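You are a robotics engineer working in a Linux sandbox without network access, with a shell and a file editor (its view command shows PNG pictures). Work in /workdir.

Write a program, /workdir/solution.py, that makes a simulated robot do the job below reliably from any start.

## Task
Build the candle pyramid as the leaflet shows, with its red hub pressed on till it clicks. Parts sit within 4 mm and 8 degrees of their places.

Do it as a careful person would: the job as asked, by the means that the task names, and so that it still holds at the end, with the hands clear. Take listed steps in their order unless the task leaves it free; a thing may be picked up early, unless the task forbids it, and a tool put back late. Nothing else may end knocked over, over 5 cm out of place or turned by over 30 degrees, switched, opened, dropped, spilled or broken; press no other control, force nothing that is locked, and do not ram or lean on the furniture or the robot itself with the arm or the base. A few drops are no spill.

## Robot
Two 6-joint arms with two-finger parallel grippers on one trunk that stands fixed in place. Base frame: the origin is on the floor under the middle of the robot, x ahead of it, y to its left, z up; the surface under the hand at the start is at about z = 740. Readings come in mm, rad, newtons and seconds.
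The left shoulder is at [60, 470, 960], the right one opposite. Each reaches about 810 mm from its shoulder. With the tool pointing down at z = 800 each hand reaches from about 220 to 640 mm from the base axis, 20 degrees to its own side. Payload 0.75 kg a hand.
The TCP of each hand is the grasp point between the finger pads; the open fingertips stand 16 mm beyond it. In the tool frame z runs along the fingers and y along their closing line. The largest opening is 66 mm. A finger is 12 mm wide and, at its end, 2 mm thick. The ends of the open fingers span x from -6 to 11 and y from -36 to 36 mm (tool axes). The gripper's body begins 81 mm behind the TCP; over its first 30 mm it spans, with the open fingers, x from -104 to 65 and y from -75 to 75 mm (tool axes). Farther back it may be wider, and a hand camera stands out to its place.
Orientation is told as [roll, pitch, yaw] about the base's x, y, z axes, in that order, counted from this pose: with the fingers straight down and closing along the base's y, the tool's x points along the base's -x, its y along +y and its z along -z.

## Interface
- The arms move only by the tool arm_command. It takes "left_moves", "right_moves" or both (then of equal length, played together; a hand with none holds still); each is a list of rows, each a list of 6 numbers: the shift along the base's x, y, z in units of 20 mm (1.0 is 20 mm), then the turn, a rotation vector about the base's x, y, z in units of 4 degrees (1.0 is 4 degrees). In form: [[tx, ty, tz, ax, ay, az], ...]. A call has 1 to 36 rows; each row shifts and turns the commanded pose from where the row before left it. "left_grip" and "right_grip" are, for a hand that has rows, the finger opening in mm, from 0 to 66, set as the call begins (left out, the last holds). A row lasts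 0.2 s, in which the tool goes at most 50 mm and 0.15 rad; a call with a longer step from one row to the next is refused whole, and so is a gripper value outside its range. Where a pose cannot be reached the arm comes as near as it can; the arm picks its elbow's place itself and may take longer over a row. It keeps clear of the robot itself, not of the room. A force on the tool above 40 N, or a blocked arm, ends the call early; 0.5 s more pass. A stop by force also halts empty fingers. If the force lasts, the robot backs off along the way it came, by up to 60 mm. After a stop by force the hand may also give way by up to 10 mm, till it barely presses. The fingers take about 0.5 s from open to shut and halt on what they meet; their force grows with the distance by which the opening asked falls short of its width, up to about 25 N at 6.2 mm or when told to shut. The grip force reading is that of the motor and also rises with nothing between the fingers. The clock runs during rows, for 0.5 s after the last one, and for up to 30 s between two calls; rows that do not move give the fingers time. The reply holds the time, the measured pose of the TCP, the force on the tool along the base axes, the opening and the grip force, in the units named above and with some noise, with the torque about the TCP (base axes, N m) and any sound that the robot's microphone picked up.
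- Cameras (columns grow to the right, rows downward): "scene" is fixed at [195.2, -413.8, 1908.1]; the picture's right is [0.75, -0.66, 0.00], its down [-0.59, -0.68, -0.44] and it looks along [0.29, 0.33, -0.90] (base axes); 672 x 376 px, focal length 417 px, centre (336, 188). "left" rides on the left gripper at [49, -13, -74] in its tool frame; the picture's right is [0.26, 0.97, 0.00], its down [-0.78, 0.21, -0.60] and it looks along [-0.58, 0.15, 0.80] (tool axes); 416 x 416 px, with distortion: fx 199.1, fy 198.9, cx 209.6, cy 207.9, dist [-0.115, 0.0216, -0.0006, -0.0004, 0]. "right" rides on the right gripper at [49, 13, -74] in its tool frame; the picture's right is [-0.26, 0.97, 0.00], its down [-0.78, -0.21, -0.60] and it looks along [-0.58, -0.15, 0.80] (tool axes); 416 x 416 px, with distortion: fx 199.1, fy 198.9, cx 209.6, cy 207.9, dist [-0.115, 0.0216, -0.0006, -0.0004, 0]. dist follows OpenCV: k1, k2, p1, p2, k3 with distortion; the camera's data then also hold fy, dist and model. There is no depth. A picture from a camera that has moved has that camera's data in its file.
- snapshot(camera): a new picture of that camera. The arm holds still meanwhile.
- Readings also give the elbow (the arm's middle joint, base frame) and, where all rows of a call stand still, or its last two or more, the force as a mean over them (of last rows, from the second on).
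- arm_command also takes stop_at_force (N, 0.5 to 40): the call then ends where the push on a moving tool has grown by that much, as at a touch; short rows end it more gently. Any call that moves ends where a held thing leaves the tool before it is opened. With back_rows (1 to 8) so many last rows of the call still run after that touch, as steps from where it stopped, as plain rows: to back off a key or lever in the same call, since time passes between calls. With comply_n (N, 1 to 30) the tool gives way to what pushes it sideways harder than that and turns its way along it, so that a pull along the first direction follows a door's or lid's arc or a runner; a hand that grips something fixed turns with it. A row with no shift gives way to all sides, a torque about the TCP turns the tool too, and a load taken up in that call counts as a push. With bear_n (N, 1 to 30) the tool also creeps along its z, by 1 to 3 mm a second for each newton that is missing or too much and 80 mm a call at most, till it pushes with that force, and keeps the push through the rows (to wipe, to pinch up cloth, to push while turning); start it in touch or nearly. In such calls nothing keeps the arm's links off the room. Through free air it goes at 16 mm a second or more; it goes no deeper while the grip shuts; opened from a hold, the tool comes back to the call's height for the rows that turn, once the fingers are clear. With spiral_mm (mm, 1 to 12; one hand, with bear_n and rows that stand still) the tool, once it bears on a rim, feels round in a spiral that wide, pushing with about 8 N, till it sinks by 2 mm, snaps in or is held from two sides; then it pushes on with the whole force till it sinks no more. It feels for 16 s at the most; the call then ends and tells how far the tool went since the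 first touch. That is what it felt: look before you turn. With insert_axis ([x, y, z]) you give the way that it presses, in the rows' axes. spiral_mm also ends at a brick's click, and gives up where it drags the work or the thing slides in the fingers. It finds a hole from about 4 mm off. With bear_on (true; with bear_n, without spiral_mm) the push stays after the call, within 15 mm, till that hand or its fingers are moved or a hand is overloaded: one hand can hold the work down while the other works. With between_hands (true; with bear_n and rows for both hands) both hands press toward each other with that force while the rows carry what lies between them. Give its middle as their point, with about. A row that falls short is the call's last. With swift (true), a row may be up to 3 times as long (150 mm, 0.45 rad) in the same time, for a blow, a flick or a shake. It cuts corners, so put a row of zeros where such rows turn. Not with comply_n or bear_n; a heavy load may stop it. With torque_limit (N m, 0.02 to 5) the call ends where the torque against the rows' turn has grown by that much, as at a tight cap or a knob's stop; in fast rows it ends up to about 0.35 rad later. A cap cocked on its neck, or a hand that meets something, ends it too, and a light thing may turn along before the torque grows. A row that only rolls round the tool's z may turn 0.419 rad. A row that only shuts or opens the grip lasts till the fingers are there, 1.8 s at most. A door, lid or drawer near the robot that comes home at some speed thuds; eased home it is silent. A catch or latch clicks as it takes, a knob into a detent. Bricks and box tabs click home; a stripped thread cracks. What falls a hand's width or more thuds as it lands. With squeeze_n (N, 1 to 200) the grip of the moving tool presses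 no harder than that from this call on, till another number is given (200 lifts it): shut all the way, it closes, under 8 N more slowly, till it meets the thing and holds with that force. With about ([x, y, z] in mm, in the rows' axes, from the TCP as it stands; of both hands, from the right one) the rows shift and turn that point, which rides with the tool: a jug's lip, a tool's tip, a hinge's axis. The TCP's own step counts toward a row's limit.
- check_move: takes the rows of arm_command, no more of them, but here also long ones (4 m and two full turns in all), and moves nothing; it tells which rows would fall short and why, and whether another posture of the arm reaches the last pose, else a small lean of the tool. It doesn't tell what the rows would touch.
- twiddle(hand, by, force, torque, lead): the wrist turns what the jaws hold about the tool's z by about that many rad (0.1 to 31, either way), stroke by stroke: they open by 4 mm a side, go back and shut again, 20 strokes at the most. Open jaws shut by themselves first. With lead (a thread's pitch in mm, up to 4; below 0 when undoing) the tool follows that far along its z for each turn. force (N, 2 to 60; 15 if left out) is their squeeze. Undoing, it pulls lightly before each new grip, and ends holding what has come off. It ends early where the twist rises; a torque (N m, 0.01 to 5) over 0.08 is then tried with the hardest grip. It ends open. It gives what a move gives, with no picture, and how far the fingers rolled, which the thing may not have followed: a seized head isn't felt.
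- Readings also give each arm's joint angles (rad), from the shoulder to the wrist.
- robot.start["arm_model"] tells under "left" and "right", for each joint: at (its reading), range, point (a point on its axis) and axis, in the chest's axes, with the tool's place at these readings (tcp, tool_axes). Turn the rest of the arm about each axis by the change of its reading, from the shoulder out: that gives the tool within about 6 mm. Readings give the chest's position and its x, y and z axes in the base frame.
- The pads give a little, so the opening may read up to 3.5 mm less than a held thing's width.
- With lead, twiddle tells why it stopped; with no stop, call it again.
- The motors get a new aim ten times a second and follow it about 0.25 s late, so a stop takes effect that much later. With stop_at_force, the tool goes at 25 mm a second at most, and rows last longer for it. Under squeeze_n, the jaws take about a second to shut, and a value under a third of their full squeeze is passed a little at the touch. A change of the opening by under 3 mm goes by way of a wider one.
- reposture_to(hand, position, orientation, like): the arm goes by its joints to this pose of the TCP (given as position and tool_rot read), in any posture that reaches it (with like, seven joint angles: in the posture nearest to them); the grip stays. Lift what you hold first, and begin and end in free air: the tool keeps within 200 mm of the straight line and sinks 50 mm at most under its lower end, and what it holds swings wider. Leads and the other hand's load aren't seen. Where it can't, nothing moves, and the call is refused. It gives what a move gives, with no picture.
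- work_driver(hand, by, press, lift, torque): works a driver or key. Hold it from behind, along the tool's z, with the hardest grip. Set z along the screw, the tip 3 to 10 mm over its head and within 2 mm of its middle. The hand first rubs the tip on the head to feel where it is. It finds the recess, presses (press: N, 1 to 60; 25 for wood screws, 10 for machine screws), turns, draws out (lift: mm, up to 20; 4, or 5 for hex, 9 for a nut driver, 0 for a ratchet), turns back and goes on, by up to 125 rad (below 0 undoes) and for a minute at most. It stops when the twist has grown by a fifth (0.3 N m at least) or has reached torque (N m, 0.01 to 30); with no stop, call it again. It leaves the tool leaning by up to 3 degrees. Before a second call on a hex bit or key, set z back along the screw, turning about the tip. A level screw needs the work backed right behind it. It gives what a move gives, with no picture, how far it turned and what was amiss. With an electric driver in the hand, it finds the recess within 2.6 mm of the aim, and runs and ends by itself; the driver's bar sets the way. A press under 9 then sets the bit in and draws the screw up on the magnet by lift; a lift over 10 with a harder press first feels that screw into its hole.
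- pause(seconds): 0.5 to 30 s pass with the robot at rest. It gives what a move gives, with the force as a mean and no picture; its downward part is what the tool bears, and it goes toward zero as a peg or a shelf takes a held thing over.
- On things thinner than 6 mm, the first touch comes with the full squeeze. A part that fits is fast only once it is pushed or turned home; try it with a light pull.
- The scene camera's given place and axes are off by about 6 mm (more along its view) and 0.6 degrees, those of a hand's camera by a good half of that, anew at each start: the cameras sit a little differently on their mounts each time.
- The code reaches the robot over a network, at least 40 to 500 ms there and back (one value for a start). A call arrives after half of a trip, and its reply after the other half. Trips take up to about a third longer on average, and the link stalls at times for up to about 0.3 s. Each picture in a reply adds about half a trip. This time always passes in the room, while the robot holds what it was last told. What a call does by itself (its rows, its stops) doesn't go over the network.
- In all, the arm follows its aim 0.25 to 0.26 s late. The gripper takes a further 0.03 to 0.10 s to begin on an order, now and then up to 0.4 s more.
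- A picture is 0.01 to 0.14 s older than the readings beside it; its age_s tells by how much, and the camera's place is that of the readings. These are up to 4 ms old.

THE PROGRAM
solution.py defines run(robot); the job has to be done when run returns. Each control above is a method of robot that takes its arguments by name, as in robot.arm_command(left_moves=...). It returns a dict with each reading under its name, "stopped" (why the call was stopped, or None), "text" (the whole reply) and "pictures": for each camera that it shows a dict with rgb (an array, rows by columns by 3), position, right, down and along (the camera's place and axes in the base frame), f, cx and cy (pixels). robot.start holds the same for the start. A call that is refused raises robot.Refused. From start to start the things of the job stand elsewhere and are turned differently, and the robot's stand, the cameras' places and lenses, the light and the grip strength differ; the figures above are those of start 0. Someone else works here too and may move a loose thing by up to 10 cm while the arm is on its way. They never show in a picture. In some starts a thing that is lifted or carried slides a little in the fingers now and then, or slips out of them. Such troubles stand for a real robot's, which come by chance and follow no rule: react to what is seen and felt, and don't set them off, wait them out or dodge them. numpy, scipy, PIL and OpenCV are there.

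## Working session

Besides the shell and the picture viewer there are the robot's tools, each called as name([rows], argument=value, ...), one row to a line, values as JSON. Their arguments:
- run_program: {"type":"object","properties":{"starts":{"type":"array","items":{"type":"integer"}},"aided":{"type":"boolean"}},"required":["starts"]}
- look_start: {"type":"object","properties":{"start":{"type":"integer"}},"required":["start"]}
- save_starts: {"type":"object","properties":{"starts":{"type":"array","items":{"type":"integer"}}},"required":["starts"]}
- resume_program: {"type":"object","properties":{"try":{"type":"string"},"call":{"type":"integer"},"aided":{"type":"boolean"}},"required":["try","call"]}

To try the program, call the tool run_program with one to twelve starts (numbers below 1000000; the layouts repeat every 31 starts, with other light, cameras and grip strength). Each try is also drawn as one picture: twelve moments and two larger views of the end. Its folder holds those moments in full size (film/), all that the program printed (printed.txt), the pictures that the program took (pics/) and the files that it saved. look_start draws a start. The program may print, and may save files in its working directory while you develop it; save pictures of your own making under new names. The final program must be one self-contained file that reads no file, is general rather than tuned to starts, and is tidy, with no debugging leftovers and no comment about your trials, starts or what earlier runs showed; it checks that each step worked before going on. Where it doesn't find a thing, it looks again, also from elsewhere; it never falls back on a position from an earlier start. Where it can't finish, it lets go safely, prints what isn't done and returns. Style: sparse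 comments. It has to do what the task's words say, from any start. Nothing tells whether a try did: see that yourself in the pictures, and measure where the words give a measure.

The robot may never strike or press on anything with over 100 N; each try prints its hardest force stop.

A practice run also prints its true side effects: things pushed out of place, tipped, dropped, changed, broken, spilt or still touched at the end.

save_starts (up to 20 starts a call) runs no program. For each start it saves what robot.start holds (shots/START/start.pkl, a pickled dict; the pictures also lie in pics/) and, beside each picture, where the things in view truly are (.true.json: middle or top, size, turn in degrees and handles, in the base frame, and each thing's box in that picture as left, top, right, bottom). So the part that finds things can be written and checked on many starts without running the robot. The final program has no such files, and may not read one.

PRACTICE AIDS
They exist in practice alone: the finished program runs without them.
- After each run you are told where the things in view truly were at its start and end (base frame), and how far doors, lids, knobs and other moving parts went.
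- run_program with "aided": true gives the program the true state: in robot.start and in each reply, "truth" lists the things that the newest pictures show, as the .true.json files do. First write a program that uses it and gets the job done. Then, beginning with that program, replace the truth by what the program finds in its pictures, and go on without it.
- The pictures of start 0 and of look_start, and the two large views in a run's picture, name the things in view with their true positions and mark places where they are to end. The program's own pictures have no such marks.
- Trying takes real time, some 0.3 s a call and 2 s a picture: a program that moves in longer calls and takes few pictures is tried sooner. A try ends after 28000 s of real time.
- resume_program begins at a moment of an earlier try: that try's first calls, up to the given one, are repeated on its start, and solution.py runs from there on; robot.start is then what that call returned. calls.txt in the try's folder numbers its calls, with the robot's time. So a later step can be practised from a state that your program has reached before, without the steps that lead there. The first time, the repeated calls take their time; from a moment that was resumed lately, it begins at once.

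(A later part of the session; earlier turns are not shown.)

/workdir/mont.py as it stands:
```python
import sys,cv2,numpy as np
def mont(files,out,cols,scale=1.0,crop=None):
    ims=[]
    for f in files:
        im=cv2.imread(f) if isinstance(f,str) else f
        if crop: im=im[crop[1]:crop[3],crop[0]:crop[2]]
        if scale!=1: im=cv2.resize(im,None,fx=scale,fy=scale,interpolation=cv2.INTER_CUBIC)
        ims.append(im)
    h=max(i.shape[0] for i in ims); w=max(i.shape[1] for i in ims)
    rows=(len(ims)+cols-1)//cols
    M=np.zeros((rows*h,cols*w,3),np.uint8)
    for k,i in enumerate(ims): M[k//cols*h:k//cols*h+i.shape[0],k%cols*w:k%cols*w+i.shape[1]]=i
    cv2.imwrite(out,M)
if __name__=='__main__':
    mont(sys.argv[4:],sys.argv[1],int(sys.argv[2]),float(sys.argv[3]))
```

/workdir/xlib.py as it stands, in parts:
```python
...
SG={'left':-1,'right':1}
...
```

View /workdir/v/a.png

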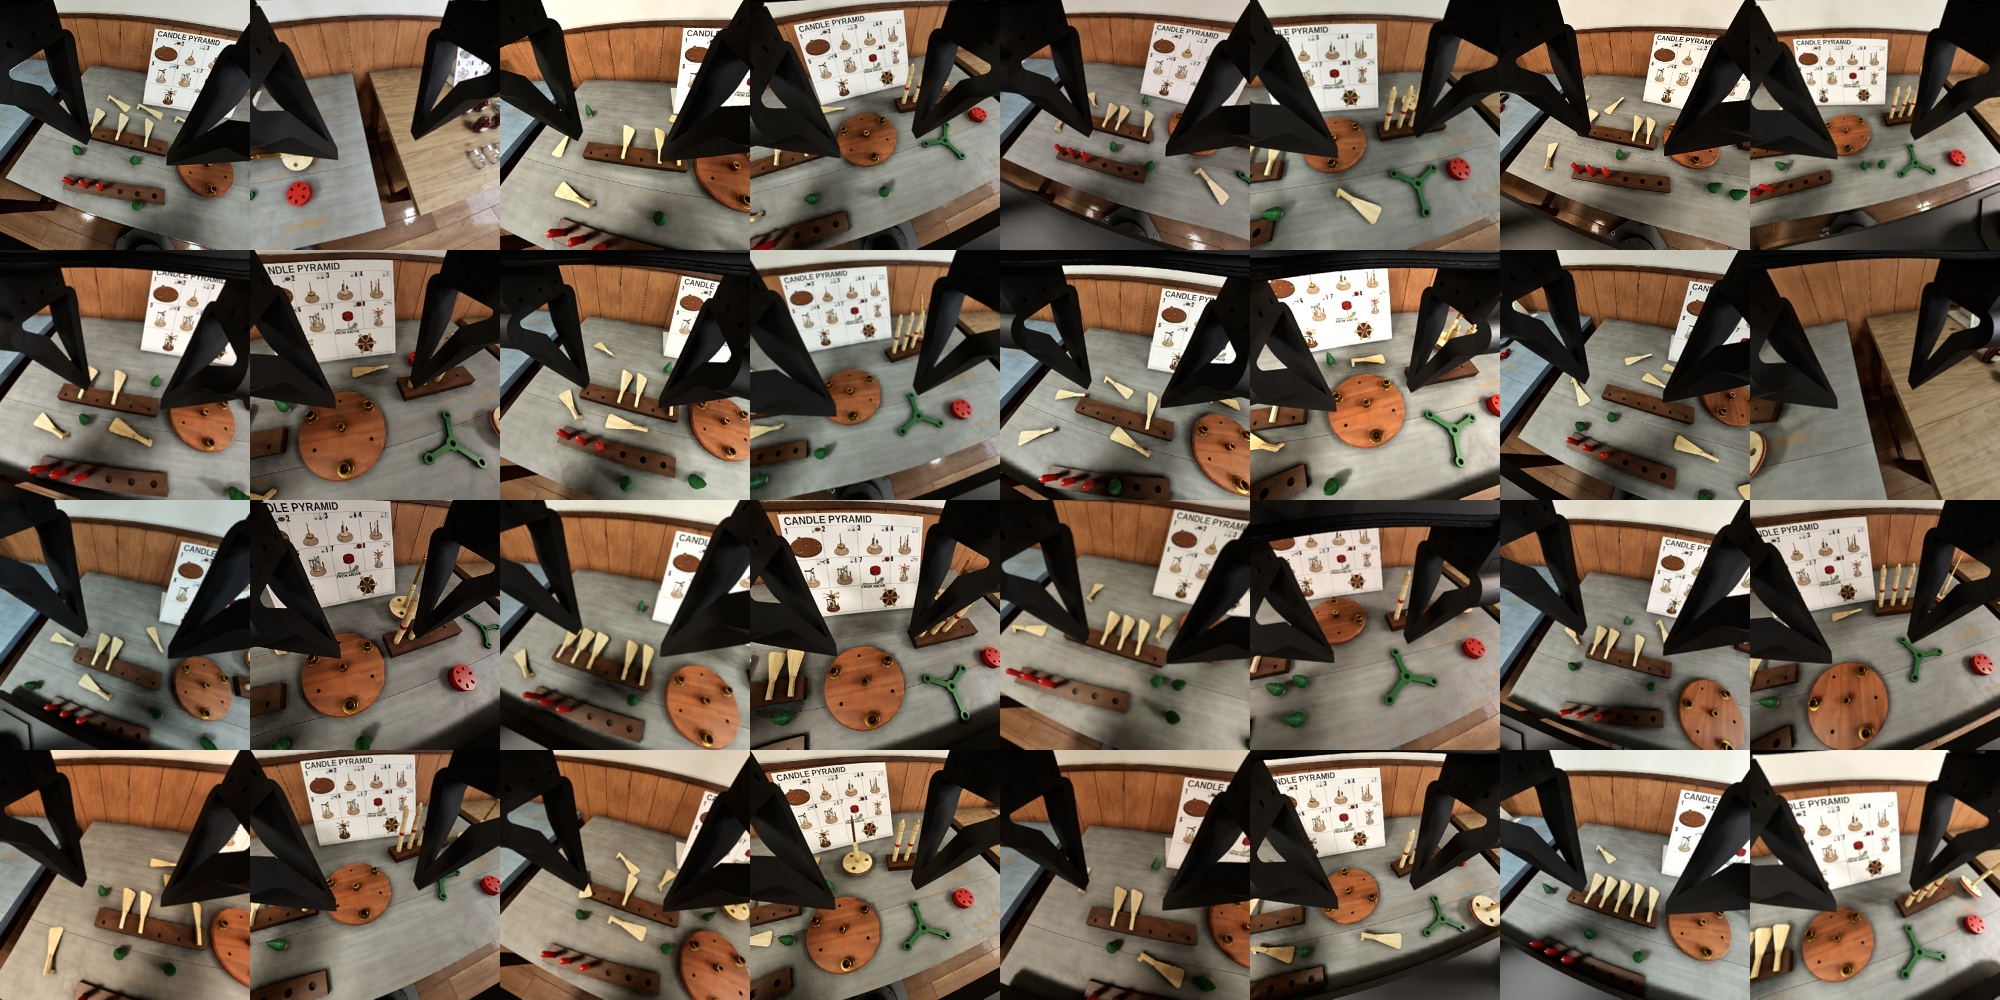

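```bash
mkdir -p /workdir/src; cd /workdir; cat > src/a_math.py <<'E'
"""Builds the candle pyramid with two soft arms.

Every part has a 3D model whose outline is fitted to the pictures.  One Kalman filter holds the poses of all parts
and the errors of both arms, so each picture also calibrates the robot.  While one hand sets a part, the other
watches from the side.
"""
import base64
import itertools
import zlib

import cv2
import numpy as np
from scipy.spatial import ConvexHull

DEG = np.pi / 180
EX, EY, EZ = np.eye(3)
TABLE_Z = 740.0
HANDS = ("left", "right")
OTHER = {"left": "right", "right": "left"}
norm = np.linalg.norm
cv2.setNumThreads(1)


# ---------------------------------------------------------------- poses

def vec(*values):
    return np.array(values, float)


def unit(v):
    return v / max(norm(v), 1e-12)


def cross(a, b):
    return vec(a[1] * b[2] - a[2] * b[1], a[2] * b[0] - a[0] * b[2], a[0] * b[1] - a[1] * b[0])


def skew(v):
    return np.array([[0, -v[2], v[1]], [v[2], 0, -v[0]], [-v[1], v[0], 0]], float)


def rot(w):
    return cv2.Rodrigues(np.asarray(w, float))[0]


def rotvec(R):
    w = vec(R[2, 1] - R[1, 2], R[0, 2] - R[2, 0], R[1, 0] - R[0, 1]) / 2
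    s, c = norm(w), (np.trace(R) - 1) / 2
    if s < 1e-4 and c < 0:
        return cv2.Rodrigues(np.ascontiguousarray(R))[0].ravel()
    return w * (np.arctan2(s, c) / s if s > 1e-12 else 1.0)


def rot_x(a):
    c, s = np.cos(a), np.sin(a)
    return np.array([[1, 0, 0], [0, c, -s], [0, s, c]])


def rot_y(a):
    c, s = np.cos(a), np.sin(a)
    return np.array([[c, 0, s], [0, 1, 0], [-s, 0, c]])


def rot_z(a):
    c, s = np.cos(a), np.sin(a)
    return np.array([[c, -s, 0], [s, c, 0], [0, 0, 1]])


def wrap(a, period=2 * np.pi):
    return (a + period / 2) % period - period / 2


def heading(v):
    return np.arctan2(v[1], v[0])


def level(a):
    return vec(np.cos(a), np.sin(a), 0)


def angle_between(a, b):
    return np.arctan2(norm(cross(a, b)), a @ b)


def turn_onto(a, b):
    return rot(unit(cross(a, b)) * angle_between(a, b))


class Pose:
    __slots__ = ("p", "R")

    def __init__(self, p=(0, 0, 0), R=None):
        self.p = np.array(p, float)
        self.R = np.eye(3) if R is None else R

    def __mul__(self, other):
        return Pose(self.p + self.R @ other.p, self.R @ other.R)

    def __call__(self, points):
        return np.asarray(points, float) @ self.R.T + self.p

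    def inv(self):
        return Pose(-self.p @ self.R, self.R.T)

    def local(self, points):
        return (np.asarray(points, float) - self.p) @ self.R

    def shifted(self, d):
        return Pose(self.p + d, self.R)

    def moved(self, twist):
        return Pose(self.p + twist[:3], rot(twist[3:]) @ self.R)

    def twist_to(self, other):
        return np.concatenate([other.p - self.p, rotvec(other.R @ self.R.T)])

    def tilt(self):
        return angle_between(self.R[:, 2], EZ)


def lever(arm):
    """Carries a twist to a point that lies `arm` away."""
    M = np.eye(6)
    M[:3, 3:] = -skew(arm)
    return M


def in_axes(R):
    M = np.zeros((6, 6))
    M[:3, :3] = M[3:, 3:] = R
    return M
E
cat > src/b_shape.py <<'E'


# ---------------------------------------------------------------- solids

TABLE, WOOD, DARK, BRASS, CREAM, RED, GREEN, RACK, BLACK, PALE, ANY = range(11)


class Lathe:
    """A solid of revolution; the profile lists (radius, height, material from here on), anticlockwise."""

    def __init__(self, profile, xy=(0, 0)):
        rows, material = [], None
        for row in profile:
            material = row[2] if len(row) > 2 else material
            rows.append((row[0], row[1], material))
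        self.r, self.z, material = np.array(rows, float).T
        self.material = material[:-1].astype(int)
        self.origin = vec(*xy, 0)
        self.dr, self.dz = np.diff(self.r), np.diff(self.z)
        self.flat = np.abs(self.dz) < 1e-6
        self.slope = self.dr / np.where(self.flat, 1, self.dz)
        self.centre = self.origin + EZ * (self.z.min() + self.z.max()) / 2
        self.radius = np.hypot(self.r, self.z - self.centre[2]).max()

    def cast(self, eye, rays):
        o = eye - self.origin
        dx, dy, dz = rays[:, :1], rays[:, 1:2], rays[:, 2:]
        r_eye = self.r[:-1] + self.slope * (o[2] - self.z[:-1])
        a = dx * dx + dy * dy - (self.slope * dz) ** 2
        b = o[0] * dx + o[1] * dy - r_eye * self.slope * dz
        c = o[0] ** 2 + o[1] ** 2 - r_eye ** 2
        with np.errstate(all="ignore"):
            t = c / (np.sign(self.dz) * np.sqrt(b * b - a * c) - b)
            s = (o[2] + t * dz - self.z[:-1]) / self.dz
            f = self.flat
            if f.any():
                t[:, f] = tf = (self.z[:-1][f] - o[2]) / dz
                s[:, f] = (np.hypot(o[0] + tf * dx, o[1] + tf * dy) - self.r[:-1][f]) / self.dr[f]
            t = np.where((s >= 0) & (s <= 1) & (t > 1), t, np.inf)
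        return t.min(1), self.material[t.argmin(1)]

    def edges(self, eye, step):
        o = eye - self.origin
        rho, phi = np.hypot(o[0], o[1]) + 1e-9, heading(o)
        need = self.dz * self.r[:-1] + self.dr * (o[2] - self.z[:-1])
        points, tangents = [], []
        for i in np.flatnonzero(np.abs(need) < np.abs(self.dz) * rho):
            n = max(1, round(np.hypot(self.dr[i], self.dz[i]) / step))
            s = (np.arange(n)[:, None] + 0.5) / n
            half = np.arccos(need[i] / (self.dz[i] * rho))
            for out in (level(phi + half), level(phi - half)):
                along = out * self.dr[i] + EZ * self.dz[i]
                points.append(out * self.r[i] + EZ * self.z[i] + s * along)
                tangents.append(np.broadcast_to(along, (n, 3)))
        last = len(self.dz) - 1
        for i in np.flatnonzero(self.r > 0.8):
            n = max(12, int(2 * np.pi * self.r[i] / step))
            a = np.arange(n) * 2 * np.pi / n
            below, above = max(i - 1, 0), min(i, last)
            front = [self.dz[k] * rho * np.cos(a) > need[k] for k in (below, above)]
            plain = below != above and self.material[below] == self.material[above]
            a = a[front[0] ^ front[1] if plain else front[0] | front[1]] + phi
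            c, s = np.cos(a), np.sin(a)
            points.append(np.stack([self.r[i] * c, self.r[i] * s, 0 * a + self.z[i]], 1))
            tangents.append(np.stack([-s, c, 0 * a], 1))
        return np.concatenate(points) + self.origin, np.concatenate(tangents)

    def corners(self):
        ring = np.array([level(a) for a in np.arange(12) * np.pi / 6])
        return np.concatenate([ring * r + EZ * z for r, z in zip(self.r, self.z)]) + self.origin


class Convex:
    def __init__(self, points, material):
        self.points = np.array(points, float)
        hull = ConvexHull(self.points)
        _, first, face = np.unique(hull.equations.round(3) + 0.0, axis=0, return_index=True, return_inverse=True)
        face = face.ravel()
        self.normals, self.offsets = hull.equations[first, :3], hull.equations[first, 3]
        lines = [(np.delete(tri, k), (face[i], face[j])) for i, tri in enumerate(hull.simplices)
                 for k, j in enumerate(hull.neighbors[i]) if face[i] < face[j]]
        self.ends = self.points[np.array([line[0] for line in lines])]
        self.faces = np.array([line[1] for line in lines])
        self.material = material
        self.centre = (self.points.min(0) + self.points.max(0)) / 2
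        self.radius = norm(self.points - self.centre, axis=1).max()

    def cast(self, eye, rays):
        rate = rays @ self.normals.T
        with np.errstate(all="ignore"):
            t = -(self.normals @ eye + self.offsets) / rate
        enter, leave = np.where(rate < 0, t, -np.inf).max(1), np.where(rate > 0, t, np.inf).min(1)
        return np.where((enter <= leave) & (enter > 0), enter, np.inf), np.full(len(rays), self.material)

    def edges(self, eye, step):
        front = (self.normals @ eye + self.offsets > 0)[self.faces]
        ends = self.ends[front[:, 0] ^ front[:, 1]]
        along = ends[:, 1] - ends[:, 0]
        count = np.round(norm(along, axis=1) / step + 0.2).astype(int)
        line = np.repeat(np.arange(len(ends)), count)
        s = (np.arange(len(line)) - (np.cumsum(count) - count)[line] + 0.5) / count[line]
        return ends[line, 0] + s[:, None] * along[line], along[line]

    def corners(self):
        return self.points


def box(x, y, z, material, pose=Pose()):
    return Convex(pose(list(itertools.product(x, y, z))), material)


def spot(radius, z, xy=(0, 0), material=DARK):
    return Lathe([(radius, z + 0.05, material), (0, z + 0.05)], xy)


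class Shape:
    def __init__(self, *pieces):
        self.pieces = pieces
        self.corners = np.concatenate([piece.corners() for piece in pieces])
        self.centre = (self.corners.min(0) + self.corners.max(0)) / 2
        self.radius = norm(self.corners - self.centre, axis=1).max() * 1.02


def passes(ball, eye, rays):
    d = ball.centre - eye
    gap = d @ d - ball.radius ** 2
    return np.flatnonzero(rays @ d > (np.sqrt(gap) if gap > 0 else -np.inf))


def cast(scene, eye, rays):
    """Distance, scene index and material that each unit ray meets first; the scene lists (shape, pose)."""
    depth = np.full(len(rays), np.inf)
    owner, material = np.full(len(rays), -1), np.full(len(rays), ANY)
    for k, (shape, pose) in enumerate(scene):
        o, local = pose.local(eye), rays @ pose.R
        near = passes(shape, o, local)
        local = local[near]
        for piece in shape.pieces if len(near) else ():
            some = passes(piece, o, local)
            if len(some):
                t, m = piece.cast(o, local[some])
                nearer = t < depth[near[some]]
                hit = near[some][nearer]
                depth[hit], owner[hit], material[hit] = t[nearer], k, m[nearer]
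    return depth, owner, material
E
python3 - <<'E'
import pickle,numpy as np,sys
sys.path.insert(0,'/workdir')
from xlib import *
np.set_printoptions(precision=3,suppress=True,linewidth=200)
for s in range(0,31,3):
    st=pickle.load(open(f'/workdir/shots/{s}/start.pkl','rb'))
    for h in SG:
        c=st['pictures'][h]; p,R=pose(st,h)
        print(s,h[0],(R.T@(c['position']-p)).round(1),R.T@c['along'],R.T@c['right'],c['f'],c['fy'],c['cx'],c['cy'],c['dist'][:2])
E
```

```text
0 l [ 47.9 -13.  -73.5] [-0.576  0.152  0.803] [0.257 0.966 0.001] 199.1 198.9 209.6 207.9 [-0.115  0.022]
0 r [ 49.7  13.1 -74.4] [-0.577 -0.153  0.802] [-0.255  0.967  0.001] 199.1 198.9 209.6 207.9 [-0.115  0.022]
3 l [ 48.6 -13.3 -73.3] [-0.578  0.152  0.802] [ 0.254  0.967 -0.   ] 199.1 198.9 209.6 207.9 [-0.115  0.022]
3 r [ 49.3  13.5 -74.3] [-0.578 -0.154  0.802] [-0.258  0.966 -0.   ] 199.1 198.9 209.6 207.9 [-0.115  0.022]
6 l [ 49.  -12.5 -73.3] [-0.576  0.152  0.803] [0.256 0.967 0.001] 199.1 198.9 209.6 207.9 [-0.115  0.022]
6 r [ 47.7  12.5 -74.1] [-0.576 -0.152  0.803] [-0.256  0.967 -0.   ] 199.1 198.9 209.6 207.9 [-0.115  0.022]
9 l [ 49.2 -12.7 -73.2] [-0.577  0.153  0.802] [0.258 0.966 0.002] 199.1 198.9 209.6 207.9 [-0.115  0.022]
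9 r [ 47.6  12.9 -74.2] [-0.577 -0.154  0.802] [-0.255  0.967  0.002] 199.1 198.9 209.6 207.9 [-0.115  0.022]
12 l [ 49.5 -13.3 -73.3] [-0.577  0.152  0.803] [0.256 0.967 0.001] 199.1 198.9 209.6 207.9 [-0.115  0.022]
12 r [ 47.7  13.4 -74.3] [-0.577 -0.153  0.803] [-0.256  0.967 -0.   ] 199.1 198.9 209.6 207.9 [-0.115  0.022]
15 l [ 48.7 -13.7 -73.1] [-0.576  0.153  0.803] [ 0.257  0.967 -0.001] 199.1 198.9 209.6 207.9 [-0.115  0.022]
15 r [ 48.   13.9 -74.6] [-0.576 -0.151  0.803] [-0.255  0.967 -0.001] 199.1 198.9 209.6 207.9 [-0.115  0.022]
18 l [ 49.1 -13.6 -73.2] [-0.576  0.153  0.803] [ 0.256  0.967 -0.001] 199.1 198.9 209.6 207.9 [-0.115  0.022]
18 r [ 47.7  13.7 -74.5] [-0.576 -0.153  0.803] [-0.256  0.967  0.   ] 199.1 198.9 209.6 207.9 [-0.115  0.022]
21 l [ 49.1 -13.3 -73.5] [-0.578  0.151  0.802] [0.253 0.967 0.   ] 199.1 198.9 209.6 207.9 [-0.115  0.022]
21 r [ 48.5  13.7 -74.3] [-0.578 -0.154  0.802] [-0.257  0.966  0.001] 199.1 198.9 209.6 207.9 [-0.115  0.022]
24 l [ 48.8 -13.  -73.5] [-0.577  0.152  0.802] [0.255 0.967 0.   ] 199.1 198.9 209.6 207.9 [-0.115  0.022]
24 r [ 48.   13.3 -74. ] [-0.577 -0.153  0.802] [-0.257  0.966 -0.   ] 199.1 198.9 209.6 207.9 [-0.115  0.022]
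27 l [ 49.  -11.9 -73. ] [-0.576  0.153  0.803] [ 0.255  0.967 -0.001] 199.1 198.9 209.6 207.9 [-0.115  0.022]
27 r [ 48.9  12.  -74.1] [-0.577 -0.152  0.803] [-0.256  0.967 -0.001] 199.1 198.9 209.6 207.9 [-0.115  0.022]
30 l [ 49.  -13.  -73.7] [-0.577  0.153  0.802] [ 0.256  0.967 -0.   ] 199.1 198.9 209.6 207.9 [-0.115  0.022]
30 r [ 48.   13.5 -74.5] [-0.576 -0.152  0.803] [-0.257  0.967 -0.001] 199.1 198.9 209.6 207.9 [-0.115  0.022]
```

```bash
cd /workdir; cat > src/d_vision.py <<'E'


# ---------------------------------------------------------------- pictures

LEVELS = 40


def colour_features(balanced):
    r, g, b = np.moveaxis(np.log(balanced + 0.06), -1, 0)
    return np.stack([2 * (r - g), 2 * (b - g), (r + g + b) / 3], -1)


def material_table():
    """How likely each material is for each white-balanced colour."""
    axis = ((np.arange(LEVELS) + 0.5) / LEVELS) ** 2 * 2.8
    x = colour_features(np.stack(np.meshgrid(axis, axis, axis, indexing="ij"), -1).reshape(-1, 3))
    weights = np.frombuffer(zlib.decompress(base64.b85decode(COLOUR_NET)), np.float16).astype(float)
    for n in (24, 24, ANY):
        layer, weights = np.split(weights, [(x.shape[1] + 1) * n])
        layer = layer.reshape(-1, n)
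        x = x @ layer[:-1] + layer[-1]
        x = np.exp(x - x.max(1, keepdims=True)) if n == ANY else np.tanh(x)
    return (x / x.sum(1, keepdims=True)).astype(np.float32)


class Picture:
    materials = None

    def __init__(self, name, data):
        self.name = name
        self.rgb = np.asarray(data["rgb"])[..., :3].astype(np.float32)
        self.size = np.array(self.rgb.shape[1::-1])
        self.f = vec(data["f"], data.get("fy", data["f"]))
        self.c = vec(data["cx"], data["cy"]) + PIXEL_ORIGIN
        self.dist = np.array(data.get("dist", [0] * 5), float)
        u, _, vt = np.linalg.svd(np.array([data["right"], data["down"], data["along"]], float).T)
        self.told = self.pose = Pose(data["position"], u @ vt)
        self.white = vec(130, 130, 130)

    def pixels(self, flat):
        """From points of the ideal image plane to pixels."""
        k1, k2, p1, p2, k3 = self.dist
        x, y = flat[..., 0], flat[..., 1]
        r2 = x * x + y * y
        gain = 1 + r2 * (k1 + r2 * (k2 + r2 * k3))
        return np.stack([x * gain + 2 * p1 * x * y + p2 * (r2 + 2 * x * x),
                         y * gain + 2 * p2 * x * y + p1 * (r2 + 2 * y * y)], -1) * self.f + self.c

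    def project(self, points):
        local = self.pose.local(points)
        return self.pixels(local[..., :2] / np.maximum(local[..., 2:], 1))

    def inside(self, uv, margin=3):
        return ((uv > margin) & (uv < self.size - 1 - margin)).all(-1)

    def rays_flat(self, flat):
        d = np.concatenate([flat, np.ones((len(flat), 1))], 1)
        return d / norm(d, axis=1, keepdims=True) @ self.pose.R.T

    def rays(self, uv):
        uv = np.asarray(uv, float).reshape(-1, 2)
        flat = (uv - self.c) / self.f
        for _ in range(12 if self.dist.any() else 0):
            flat = flat + (uv - self.pixels(flat)) / self.f
        return self.rays_flat(flat)

    def on_plane(self, uv, z):
        d = self.rays(uv)
        return self.pose.p + d * ((z - self.pose.p[2]) / np.minimum(d[:, 2:], -1e-3))

    def sample(self, uv):
        uv = uv.astype(np.float32)
        return cv2.remap(self.rgb, uv[..., 0], uv[..., 1], cv2.INTER_CUBIC, borderMode=cv2.BORDER_REPLICATE)

    def table_colour(self):
        grid = np.stack(np.meshgrid(np.arange(240, 680, 12), np.arange(-580, 580, 12), [TABLE_Z]), -1).reshape(-1, 3)
        uv = self.project(grid)
        u, v = uv[self.inside(uv)].astype(int).T
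        rgb = self.rgb[v, u]
        grey = rgb[(rgb.min(1) > 0.68 * rgb.max(1)) & (rgb[:, 1] > 60) & (rgb[:, 1] < 215)]
        if len(grey) < 150:
            return None
        return np.median(grey / grey[:, 1:2], 0) * np.percentile(grey[:, 1], 65)

    def classify(self, rgb):
        """Index into the table of materials."""
        k = (np.sqrt(np.maximum(rgb, 0) / (2.8 * self.white).astype(np.float32)) * LEVELS).astype(int)
        k = np.minimum(k, LEVELS - 1)
        return (k[..., 0] * LEVELS + k[..., 1]) * LEVELS + k[..., 2]

    def chance(self, *materials):
        if not hasattr(self, "codes"):
            self.codes = self.classify(self.rgb)
        return Picture.materials[:, materials].sum(1)[self.codes]


class Outline:
    """The visible borders between materials on one solid of a scene, as the picture should show them."""

    def __init__(self, pic, scene, index, spacing=3.0):
        shape, pose = scene[index]
        eye = pose.local(pic.pose.p)
        step = [spacing * max(norm(piece.centre - eye), 60) / pic.f[0] for piece in shape.pieces]
        edges = [piece.edges(eye, s) for piece, s in zip(shape.pieces, step)]
        points, tangents = (np.concatenate(part) for part in zip(*edges))
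        to_camera = pic.pose.inv() * pose
        local, along = to_camera(points), tangents @ to_camera.R.T
        flat = local[:, :2] / np.maximum(local[:, 2:], 1)
        keep = (local[:, 2] > 15) & pic.inside(pic.pixels(flat), 5)
        points, local, along, flat = points[keep], local[keep], along[keep], flat[keep]
        along = along[:, :2] - flat * along[:, 2:]
        normals = along[:, ::-1] * (1, -1) / (norm(along, axis=1, keepdims=True) + 1e-12)
        probes = flat + normals * vec(-1.3, -0.25, 0.25, 1.3)[:, None, None] / pic.f[0]
        depth, owner, material = (a.reshape(4, -1) for a in cast(scene, pic.pose.p, pic.rays_flat(probes.reshape(-1, 2))))
        distance = norm(local, axis=1)
        own = (owner[1:3] == index) & (np.abs(depth[1:3] - distance) < 4 + 0.02 * distance)
        flip = own[1] & (~own[0] | (material[1] == DARK))
        normals[flip] *= -1
        material[:, flip], owner[:, flip], depth[:, flip] = material[::-1, flip], owner[::-1, flip], depth[::-1, flip]
        keep = (own.any(0) & (material[1] != material[2]) & (material[0] != material[2]) & (material[1] != material[3])
                & (depth[2] > distance - 4 - 0.02 * distance) & (material[2] != BLACK) & (material[3] != BLACK)
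                & (material[0] != BLACK) | own.any(0) & (material[1] == BLACK) & (owner[2] < 0) & (owner[3] < 0))
        self.points, self.flat, self.normals = points[keep], flat[keep], normals[keep]
        self.inner, self.outer = material[1, keep], material[2, keep]
        self.in_view = len(points)

    def search(self, pic, reach):
        """Looks along each normal for such a border; keeps the two best places."""
        n = len(self.points)
        self.offsets, self.strength = np.zeros((2, n)), np.zeros((2, n))
        if not n:
            return
        reach = int(np.ceil(2 * reach))
        t = np.arange(-reach - 6, reach + 7) / 2
        side = self.normals[:, ::-1] * (1, -1) / pic.f[0]
        line = self.flat[:, None] + self.normals[:, None] * t[:, None] / pic.f[0]
        rgb = (pic.sample(pic.pixels(line + 0.6 * side[:, None])) + pic.sample(pic.pixels(line - 0.6 * side[:, None]))) / 2
        codes = pic.classify(rgb)
        inner = Picture.materials[codes, self.inner[:, None]]
        known = (self.outer != ANY)[:, None]
        outer = np.where(known, Picture.materials[codes, np.minimum(self.outer, ANY - 1)[:, None]], 1 - inner)
        m = 2 * reach + 1
        before = np.maximum(inner[:, 2:2 + m], inner[:, 4:4 + m])
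        after = np.maximum(outer[:, 8:8 + m], outer[:, 10:10 + m])
        leaves = 1 - np.minimum(inner[:, 8:8 + m], inner[:, 10:10 + m])
        colour = rgb / pic.white.astype(np.float32)
        colour = colour - 0.6 * colour.mean(2, keepdims=True)
        slope = norm(colour[:, 2:] - colour[:, :-2], axis=2)
        low, mid, high = slope[:, 4:4 + m], slope[:, 5:5 + m], slope[:, 6:6 + m]
        score = np.minimum(mid / 0.06, 1) * np.sqrt(before * (0.7 * after + 0.3 * leaves)) * (mid >= low) * (mid > high)
        score = score * (0.75 + 0.25 * mid / (mid.max(1, keepdims=True) + 1e-6))
        rows = np.arange(n)
        for k in range(2):
            best = score.argmax(1)
            a, b, c = low[rows, best], mid[rows, best], high[rows, best]
            self.offsets[k] = t[best + 6] + np.clip(0.25 * (c - a) / np.maximum(2 * b - a - c, 1e-6), -0.3, 0.3)
            self.strength[k] = score[rows, best]
            score[rows, best] = 0
        self.strength[self.strength < 0.25] = 0

    def misfit(self, camera, pose, f, scale):
        """Residuals in pixels, their weights, and their slopes for a twist of the solid about its origin."""
        arms = self.points @ pose.R.T
        local = camera.local(arms + pose.p)
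        z = np.maximum(local[:, 2:], 5)
        flat = local[:, :2] / z
        both = ((flat - self.flat) * self.normals).sum(1) * f - self.offsets
        fit = self.strength / (1 + (both / scale) ** 2) ** 2
        pick = fit[1] > fit[0]
        g = np.concatenate([self.normals, -(self.normals * flat).sum(1, keepdims=True)], 1) * f / z @ camera.R.T
        return np.where(pick, both[1], both[0]), fit.max(0), np.concatenate([g, np.cross(arms, g)], 1)
E
cat > src/c_parts.py <<'E'


# ---------------------------------------------------------------- the parts (mm, z up as they stand)

PIXEL_ORIGIN = -0.5
E
cat > dev.py <<'E'
import os,pickle,glob,json,sys,time
os.environ['OMP_NUM_THREADS']=os.environ['OPENBLAS_NUM_THREADS']='1'
for _f in sorted(glob.glob('/workdir/src/*.py')): exec(compile(open(_f).read(),_f,'exec'))
from mont import mont
np.set_printoptions(precision=2,suppress=True,linewidth=200)
NAMES='TABLE WOOD DARK BRASS CREAM RED GREEN RACK BLACK PALE ANY'.split()
PAL=np.array([(128,128,128),(40,100,220),(255,0,255),(0,200,255),(170,255,255),(0,0,255),(0,200,0),(30,40,100),(0,0,0),(255,255,255),(255,128,0)],np.uint8)
def rough_table():
    axis=((np.arange(LEVELS)+0.5)/LEVELS)**2*2.8
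    x=colour_features(np.stack(np.meshgrid(axis,axis,axis,indexing='ij'),-1).reshape(-1,3))
    G=[(TABLE,(0,0,-.1),(.13,.13,.4)),(WOOD,(1.15,-.8,-.45),(.25,.35,.3)),(DARK,(.5,-.3,-1.9),(.6,.5,.5)),(BRASS,(.6,-2.2,-.5),(.4,.8,.7)),(CREAM,(.15,-.55,.3),(.15,.25,.25)),
       (RED,(3,-.2,-.8),(.8,.5,.5)),(GREEN,(-1.1,-1,-.8),(.5,.5,.5)),(RACK,(1,-.6,-1.2),(.3,.35,.35)),(BLACK,(0,0,-2),(.25,.25,.7)),(PALE,(0,0,.55),(.15,.15,.15))]
    P=np.zeros((len(x),10))
    for m,mu,s in G: P[:,m]=(1+(((x-mu)/s)**2).sum(1)/6)**-4.5/np.prod(s)**.5
    P/=P.sum(1,keepdims=True)
    P[:,DARK]=P[:,BLACK]=P[:,DARK]+P[:,BLACK]
    return P.astype(np.float32)
Picture.materials=material_table() if 'COLOUR_NET' in globals() else rough_table()
def snaps(f):
    "list of (picture, last reading) from an exploration log"
    L=pickle.load(open(f,'rb')); out=[]; r=L[0][2]
    for e in L:
        if 'left_position' in e[2]: r=e[2]
        if e[0] in('snapshot','start'):
            for n,d in e[2]['pictures'].items():
                p=Picture(n,d); p.reading=r; p.truth=e[2].get('truth'); out.append(p)
    for n in ('left','right','scene'):
        W=[w for w in (p.table_colour() for p in out if p.name==n) if w is not None]
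        for p in out:
            if p.name==n and W: p.white=np.median(W,0)
    return out
def bgr(p): return np.ascontiguousarray(p.rgb[...,::-1].astype(np.uint8))
def seg(p): return PAL[Picture.materials.argmax(1)[p.classify(p.rgb)]]
def draw(p,outs=(),s=2,crop=None,pts=None,found=True,flip=True):
    im=cv2.resize(bgr(p),None,fx=s,fy=s,interpolation=cv2.INTER_CUBIC)
    def dot(uv,c,r=1):
        for u,v in uv: cv2.circle(im,(int(((u+.5)*s-.5)*16),int(((v+.5)*s-.5)*16)),int(r*16),c,-1,cv2.LINE_AA,4)
    for o in outs:
        dot(p.pixels(o.flat),(255,255,0),0.9)
        if found and hasattr(o,'offsets'): dot(p.pixels(o.flat+o.normals*o.offsets[0][:,None]/p.f[0])[o.strength[0]>0],(255,0,255),0.6)
    if pts is not None: dot(p.project(pts),(0,255,0),1.5)
    if crop is not None:
        u,v,r=crop; im=cv2.getRectSubPix(im,(int(2*r*s),int(2*r*s)),(float(u*s),float(v*s)))
    return cv2.rotate(im,cv2.ROTATE_180) if p.name!='scene' and flip else im
E
python3 - <<'E'
import sys; sys.path.insert(0,'/workdir')
from dev import *
P=snaps('/workdir/runs/007_start3/log.pkl'); Q=snaps('/workdir/runs/005_start0/log.pkl')
I=[]
for p in (P[6],P[50],Q[4],Q[11],Q[15],Q[20]): I+= [bgr(p),seg(p)]; print(p.white)
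mont(I,'/workdir/v/a.png',4,1)
from xlib import pose
for h in HANDS:
    A=[]
    for p in P[3:]:
        if p.name==h:
            T=Pose(*pose(p.reading,h)).inv()*p.told; A.append(np.r_[T.p,rotvec(T.R)/DEG])
    print(np.mean(A,0).round(3).tolist(),np.std(A,0))
E
```

```text
[141.12 134.   117.76]
[149.69 146.   130.09]
[171.36 145.   122.61]
[171.36 145.   122.61]
[164.72 166.   150.9 ]
[164.72 166.   150.9 ]
[48.17, -12.821, -73.342, -31.195, -24.009, 72.508] [0.27 0.33 0.23 0.05 0.06 0.05]
[48.834, 13.577, -74.17, -25.691, -33.455, 100.822] [0.48 0.4  0.3  0.09 0.09 0.06]
```

View /workdir/v/a.png

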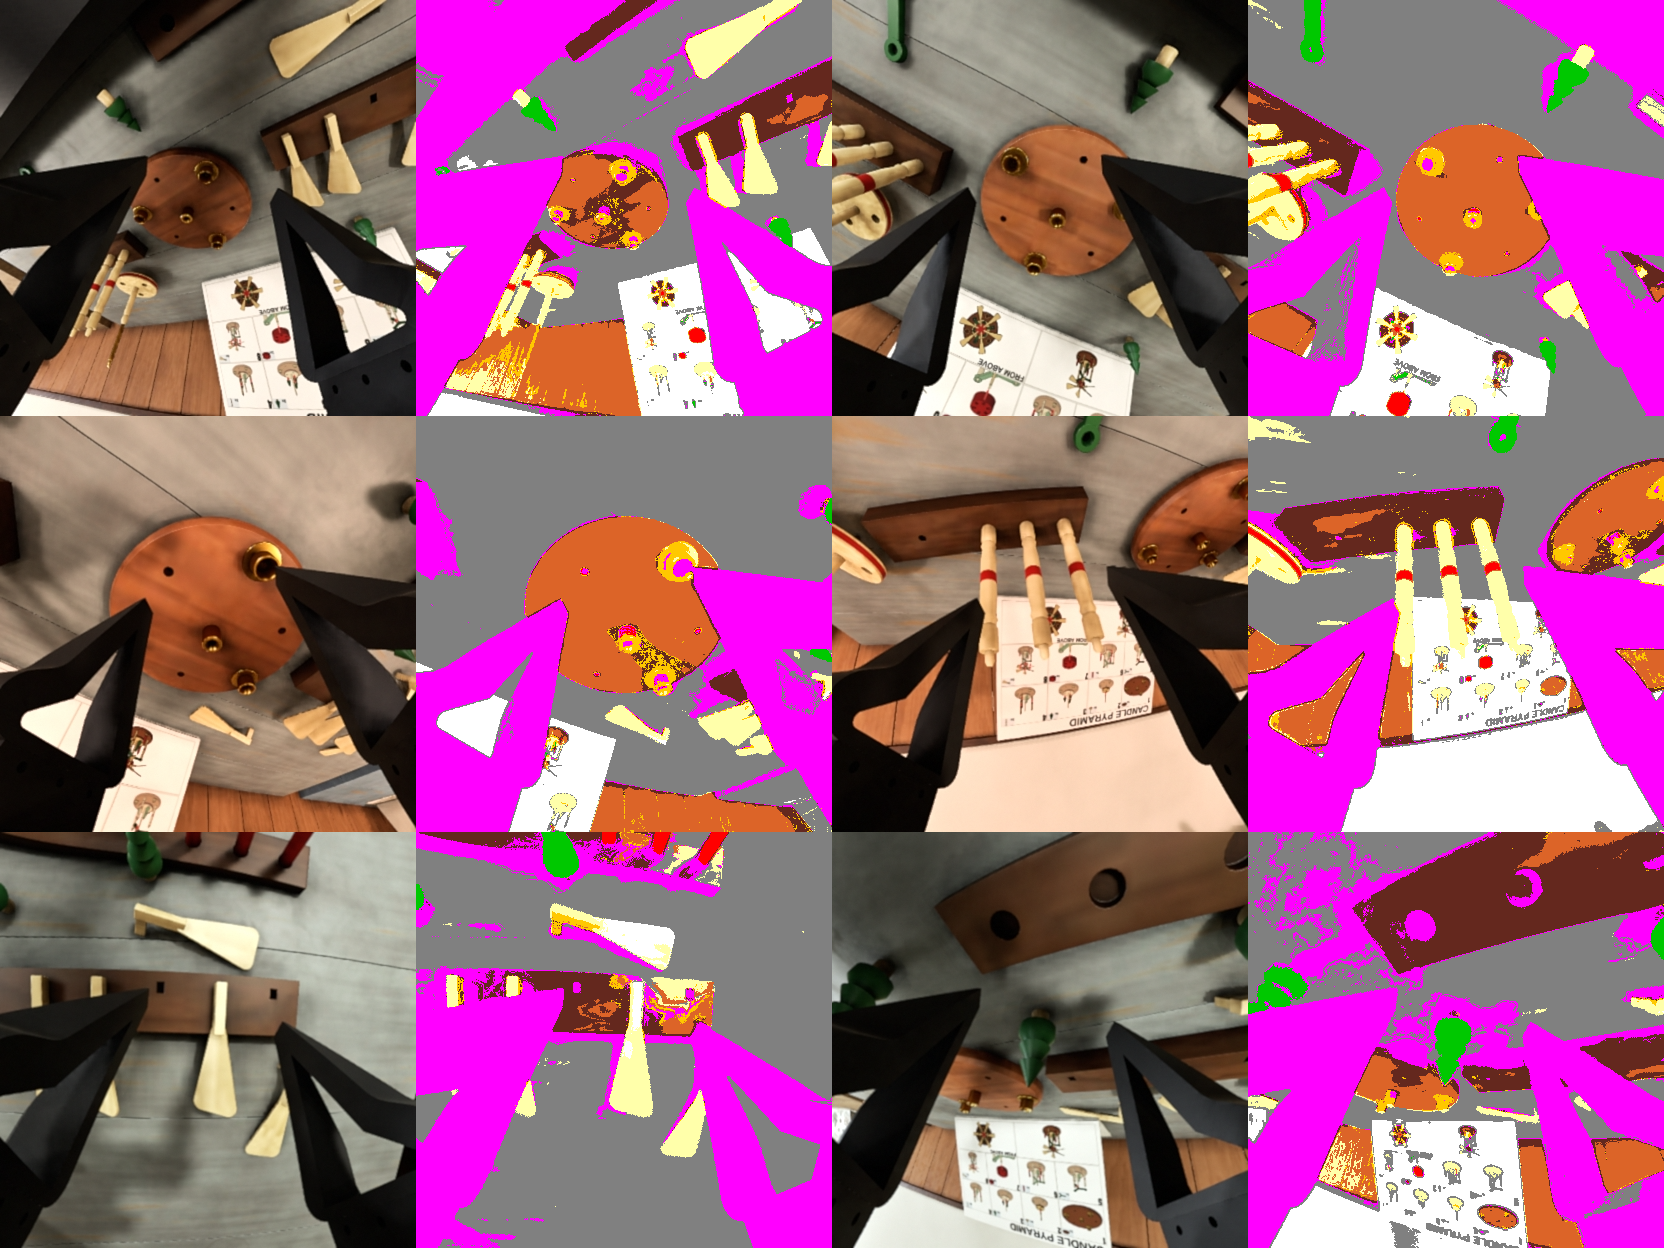

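```bash
cd /workdir; cat >> dev.py <<'E'
def shift_search(p,scene,idx,rng=30):
    "coarse: turn the camera so that the solids' outlines meet their colours"
    sc=np.zeros((2*rng+1,2*rng+1)); pad=rng+4
    for k in idx:
        o=Outline(p,scene,k,5)
        for m in set(o.inner):
            if m==DARK: continue
            c=np.pad(cv2.GaussianBlur(p.chance(*((WOOD,RACK) if m in(WOOD,RACK) else (m,))),(0,0),1),pad,mode='edge'); s=o.inner==m
            for sg in (-1,1):
                for u,v in p.pixels(o.flat[s]+sg*3*o.normals[s]/p.f[0]).round().astype(int):
                    sc-=sg*c[v+pad-rng:v+pad+rng+1,u+pad-rng:u+pad+rng+1]
    v,u=np.unravel_index(sc.argmax(),sc.shape)
    c=scene[idx[0]][1].p; uv=p.project(c); a,b=p.rays([uv,uv+(u-rng,v-rng)])
    p.pose=Pose(p.pose.p,turn_onto(b,a)@p.pose.R)
def fit_cam(p,scene,idx,sched=(8,5,3,2),sig=(15,15,15,.08,.08,.08)):
    for reach in sched:
        O=[Outline(p,scene,k) for k in idx]
        for o in O: o.search(p,reach)
        for it in range(4):
            H=np.diag(1/np.array(sig)**2); g=H@p.told.twist_to(p.pose); rs=[]
            for o,k in zip(O,idx):
                r,w,J=o.misfit(p.pose,scene[k][1],p.f[0],max(0.8,reach/(1.2+it)))
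                J=-J@lever(scene[k][1].p-p.pose.p); w=w*2; H+=J.T*w@J; g+=J.T@(w*r); rs+=list(r[w>0])
            p.pose=p.pose.moved(-np.linalg.solve(H,g))
    p.cov=np.linalg.inv(H); p.outs=O; rs=np.abs(rs)
    return (rs<1).sum(),sum(len(o.points) for o in O),np.median(rs) if len(rs) else 9
def rectify(p,pose,half,px=4,centre=(0,0)):
    a=(np.arange(int(2*half*px))+.5)/px-half
    X,Y=np.meshgrid(a+centre[0],-a+centre[1])
    return np.ascontiguousarray(np.clip(p.sample(p.project(pose(np.stack([X,Y,0*X],-1)))),0,255).astype(np.uint8)[...,::-1])
def grid(im,half,px,centre=(0,0),step=10):
    im=im.copy(); n=im.shape[0]
    for a in np.arange(-400,400,step):
        u=int(round((a-centre[0]+half)*px)); v=int(round((half-(a-centre[1]))*px))
        if 0<=u<n: im[::3,u]=(255,255,0); cv2.putText(im,str(a),(u+1,12),0,.35,(255,255,0))
        if 0<=v<n: im[v,::3]=(255,255,0); cv2.putText(im,str(a),(1,v-2),0,.35,(255,255,0))
    return im
def truth_pose(t):
    return Pose([*t['centre'][:2],t['foot_top_z'][0]],rot_z(t['yaw']*DEG))
E
cat > t1.py <<'E'
from dev import *
P=snaps('runs/007_start3/log.pkl')
B=truth_pose(P[0].truth[0])
sh=Shape(Lathe([(0,0,WOOD),(100,0),(100,17),(97,20),(0,20)]))
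I=[]
for p in P[4:-12]:
    a=p.told.R[:,2]; d=unit(B.p-p.told.p)
    if d[2]>-0.9: continue
    shift_search(p,[(sh,B)],[0]); r=fit_cam(p,[(sh,B)],[0]); print(p.name,r,d[2],norm(B.p-p.told.p),p.told.twist_to(p.pose)/[1,1,1,DEG,DEG,DEG])
    I.append(grid(rectify(p,B*Pose([0,0,20]),110,3),110,3,step=20))
mont(I[-6:],'v/a.png',3)
E
python3 t1.py
```

```text
left (np.int64(113), 143, np.float64(0.2014487844035341)) -0.9144608125547554 290.55372997089546 [-2.39  0.33  3.14  2.03 -1.7  -0.43]
left (np.int64(105), 140, np.float64(0.12774629894198647)) -0.9222213737183039 280.30146271469937 [-1.92 -2.38  4.3   2.76 -0.87 -0.13]
left (np.int64(81), 143, np.float64(0.3201093863484027)) -0.9180112950215557 294.65868390393655 [-10.89   6.26   1.54   0.87  -3.05  -2.23]
left (np.int64(103), 118, np.float64(0.14994274355105275)) -0.943403970234825 327.74930968653473 [ 0.77 -1.69  3.92  1.9  -0.29 -0.12]
left (np.int64(98), 134, np.float64(0.18024622484177633)) -0.9289335720953787 304.43511623989764 [-4.98 -9.92  4.89  3.71 -1.12 -2.11]
left (np.int64(104), 138, np.float64(0.15870675963596848)) -0.9084450245251281 305.90733891163836 [ 0.21 -2.55  1.8   1.51 -0.35 -0.52]
right (np.int64(82), 103, np.float64(0.17491963037106578)) -0.9184115700529838 401.67176898557364 [-1.11 -0.45  9.61 -0.55  3.51  0.12]
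right (np.int64(102), 111, np.float64(0.12685779368087027)) -0.9182071849031979 376.2767332695446 [ 1.95 -0.5   6.37 -1.04  3.43 -0.3 ]
right (np.int64(126), 149, np.float64(0.09053279905138789)) -0.9210575852928924 277.8327914411832 [ 7.52 -2.23  7.03 -0.67  4.22 -0.68]
right (np.int64(136), 167, np.float64(0.09301605128044406)) -0.9133036070829591 253.4754031459463 [ 7.62 -1.98  7.25 -1.06  4.65 -0.76]
right (np.int64(139), 172, np.float64(0.10500548919963738)) -0.9117212874542493 247.11499347469788 [ 8.28 -2.64  6.69 -1.14  4.41 -0.65]
right (np.int64(134), 165, np.float64(0.0964700299862977)) -0.9081706757100757 256.2293699012664 [ 9.12 -2.42  8.19 -1.18  5.04 -0.85]
right (np.int64(95), 116, np.float64(0.13549635776618418)) -0.9366079870925815 342.19225590302307 [13.18 -3.88 -1.84 -2.22  2.64  0.2 ]
```

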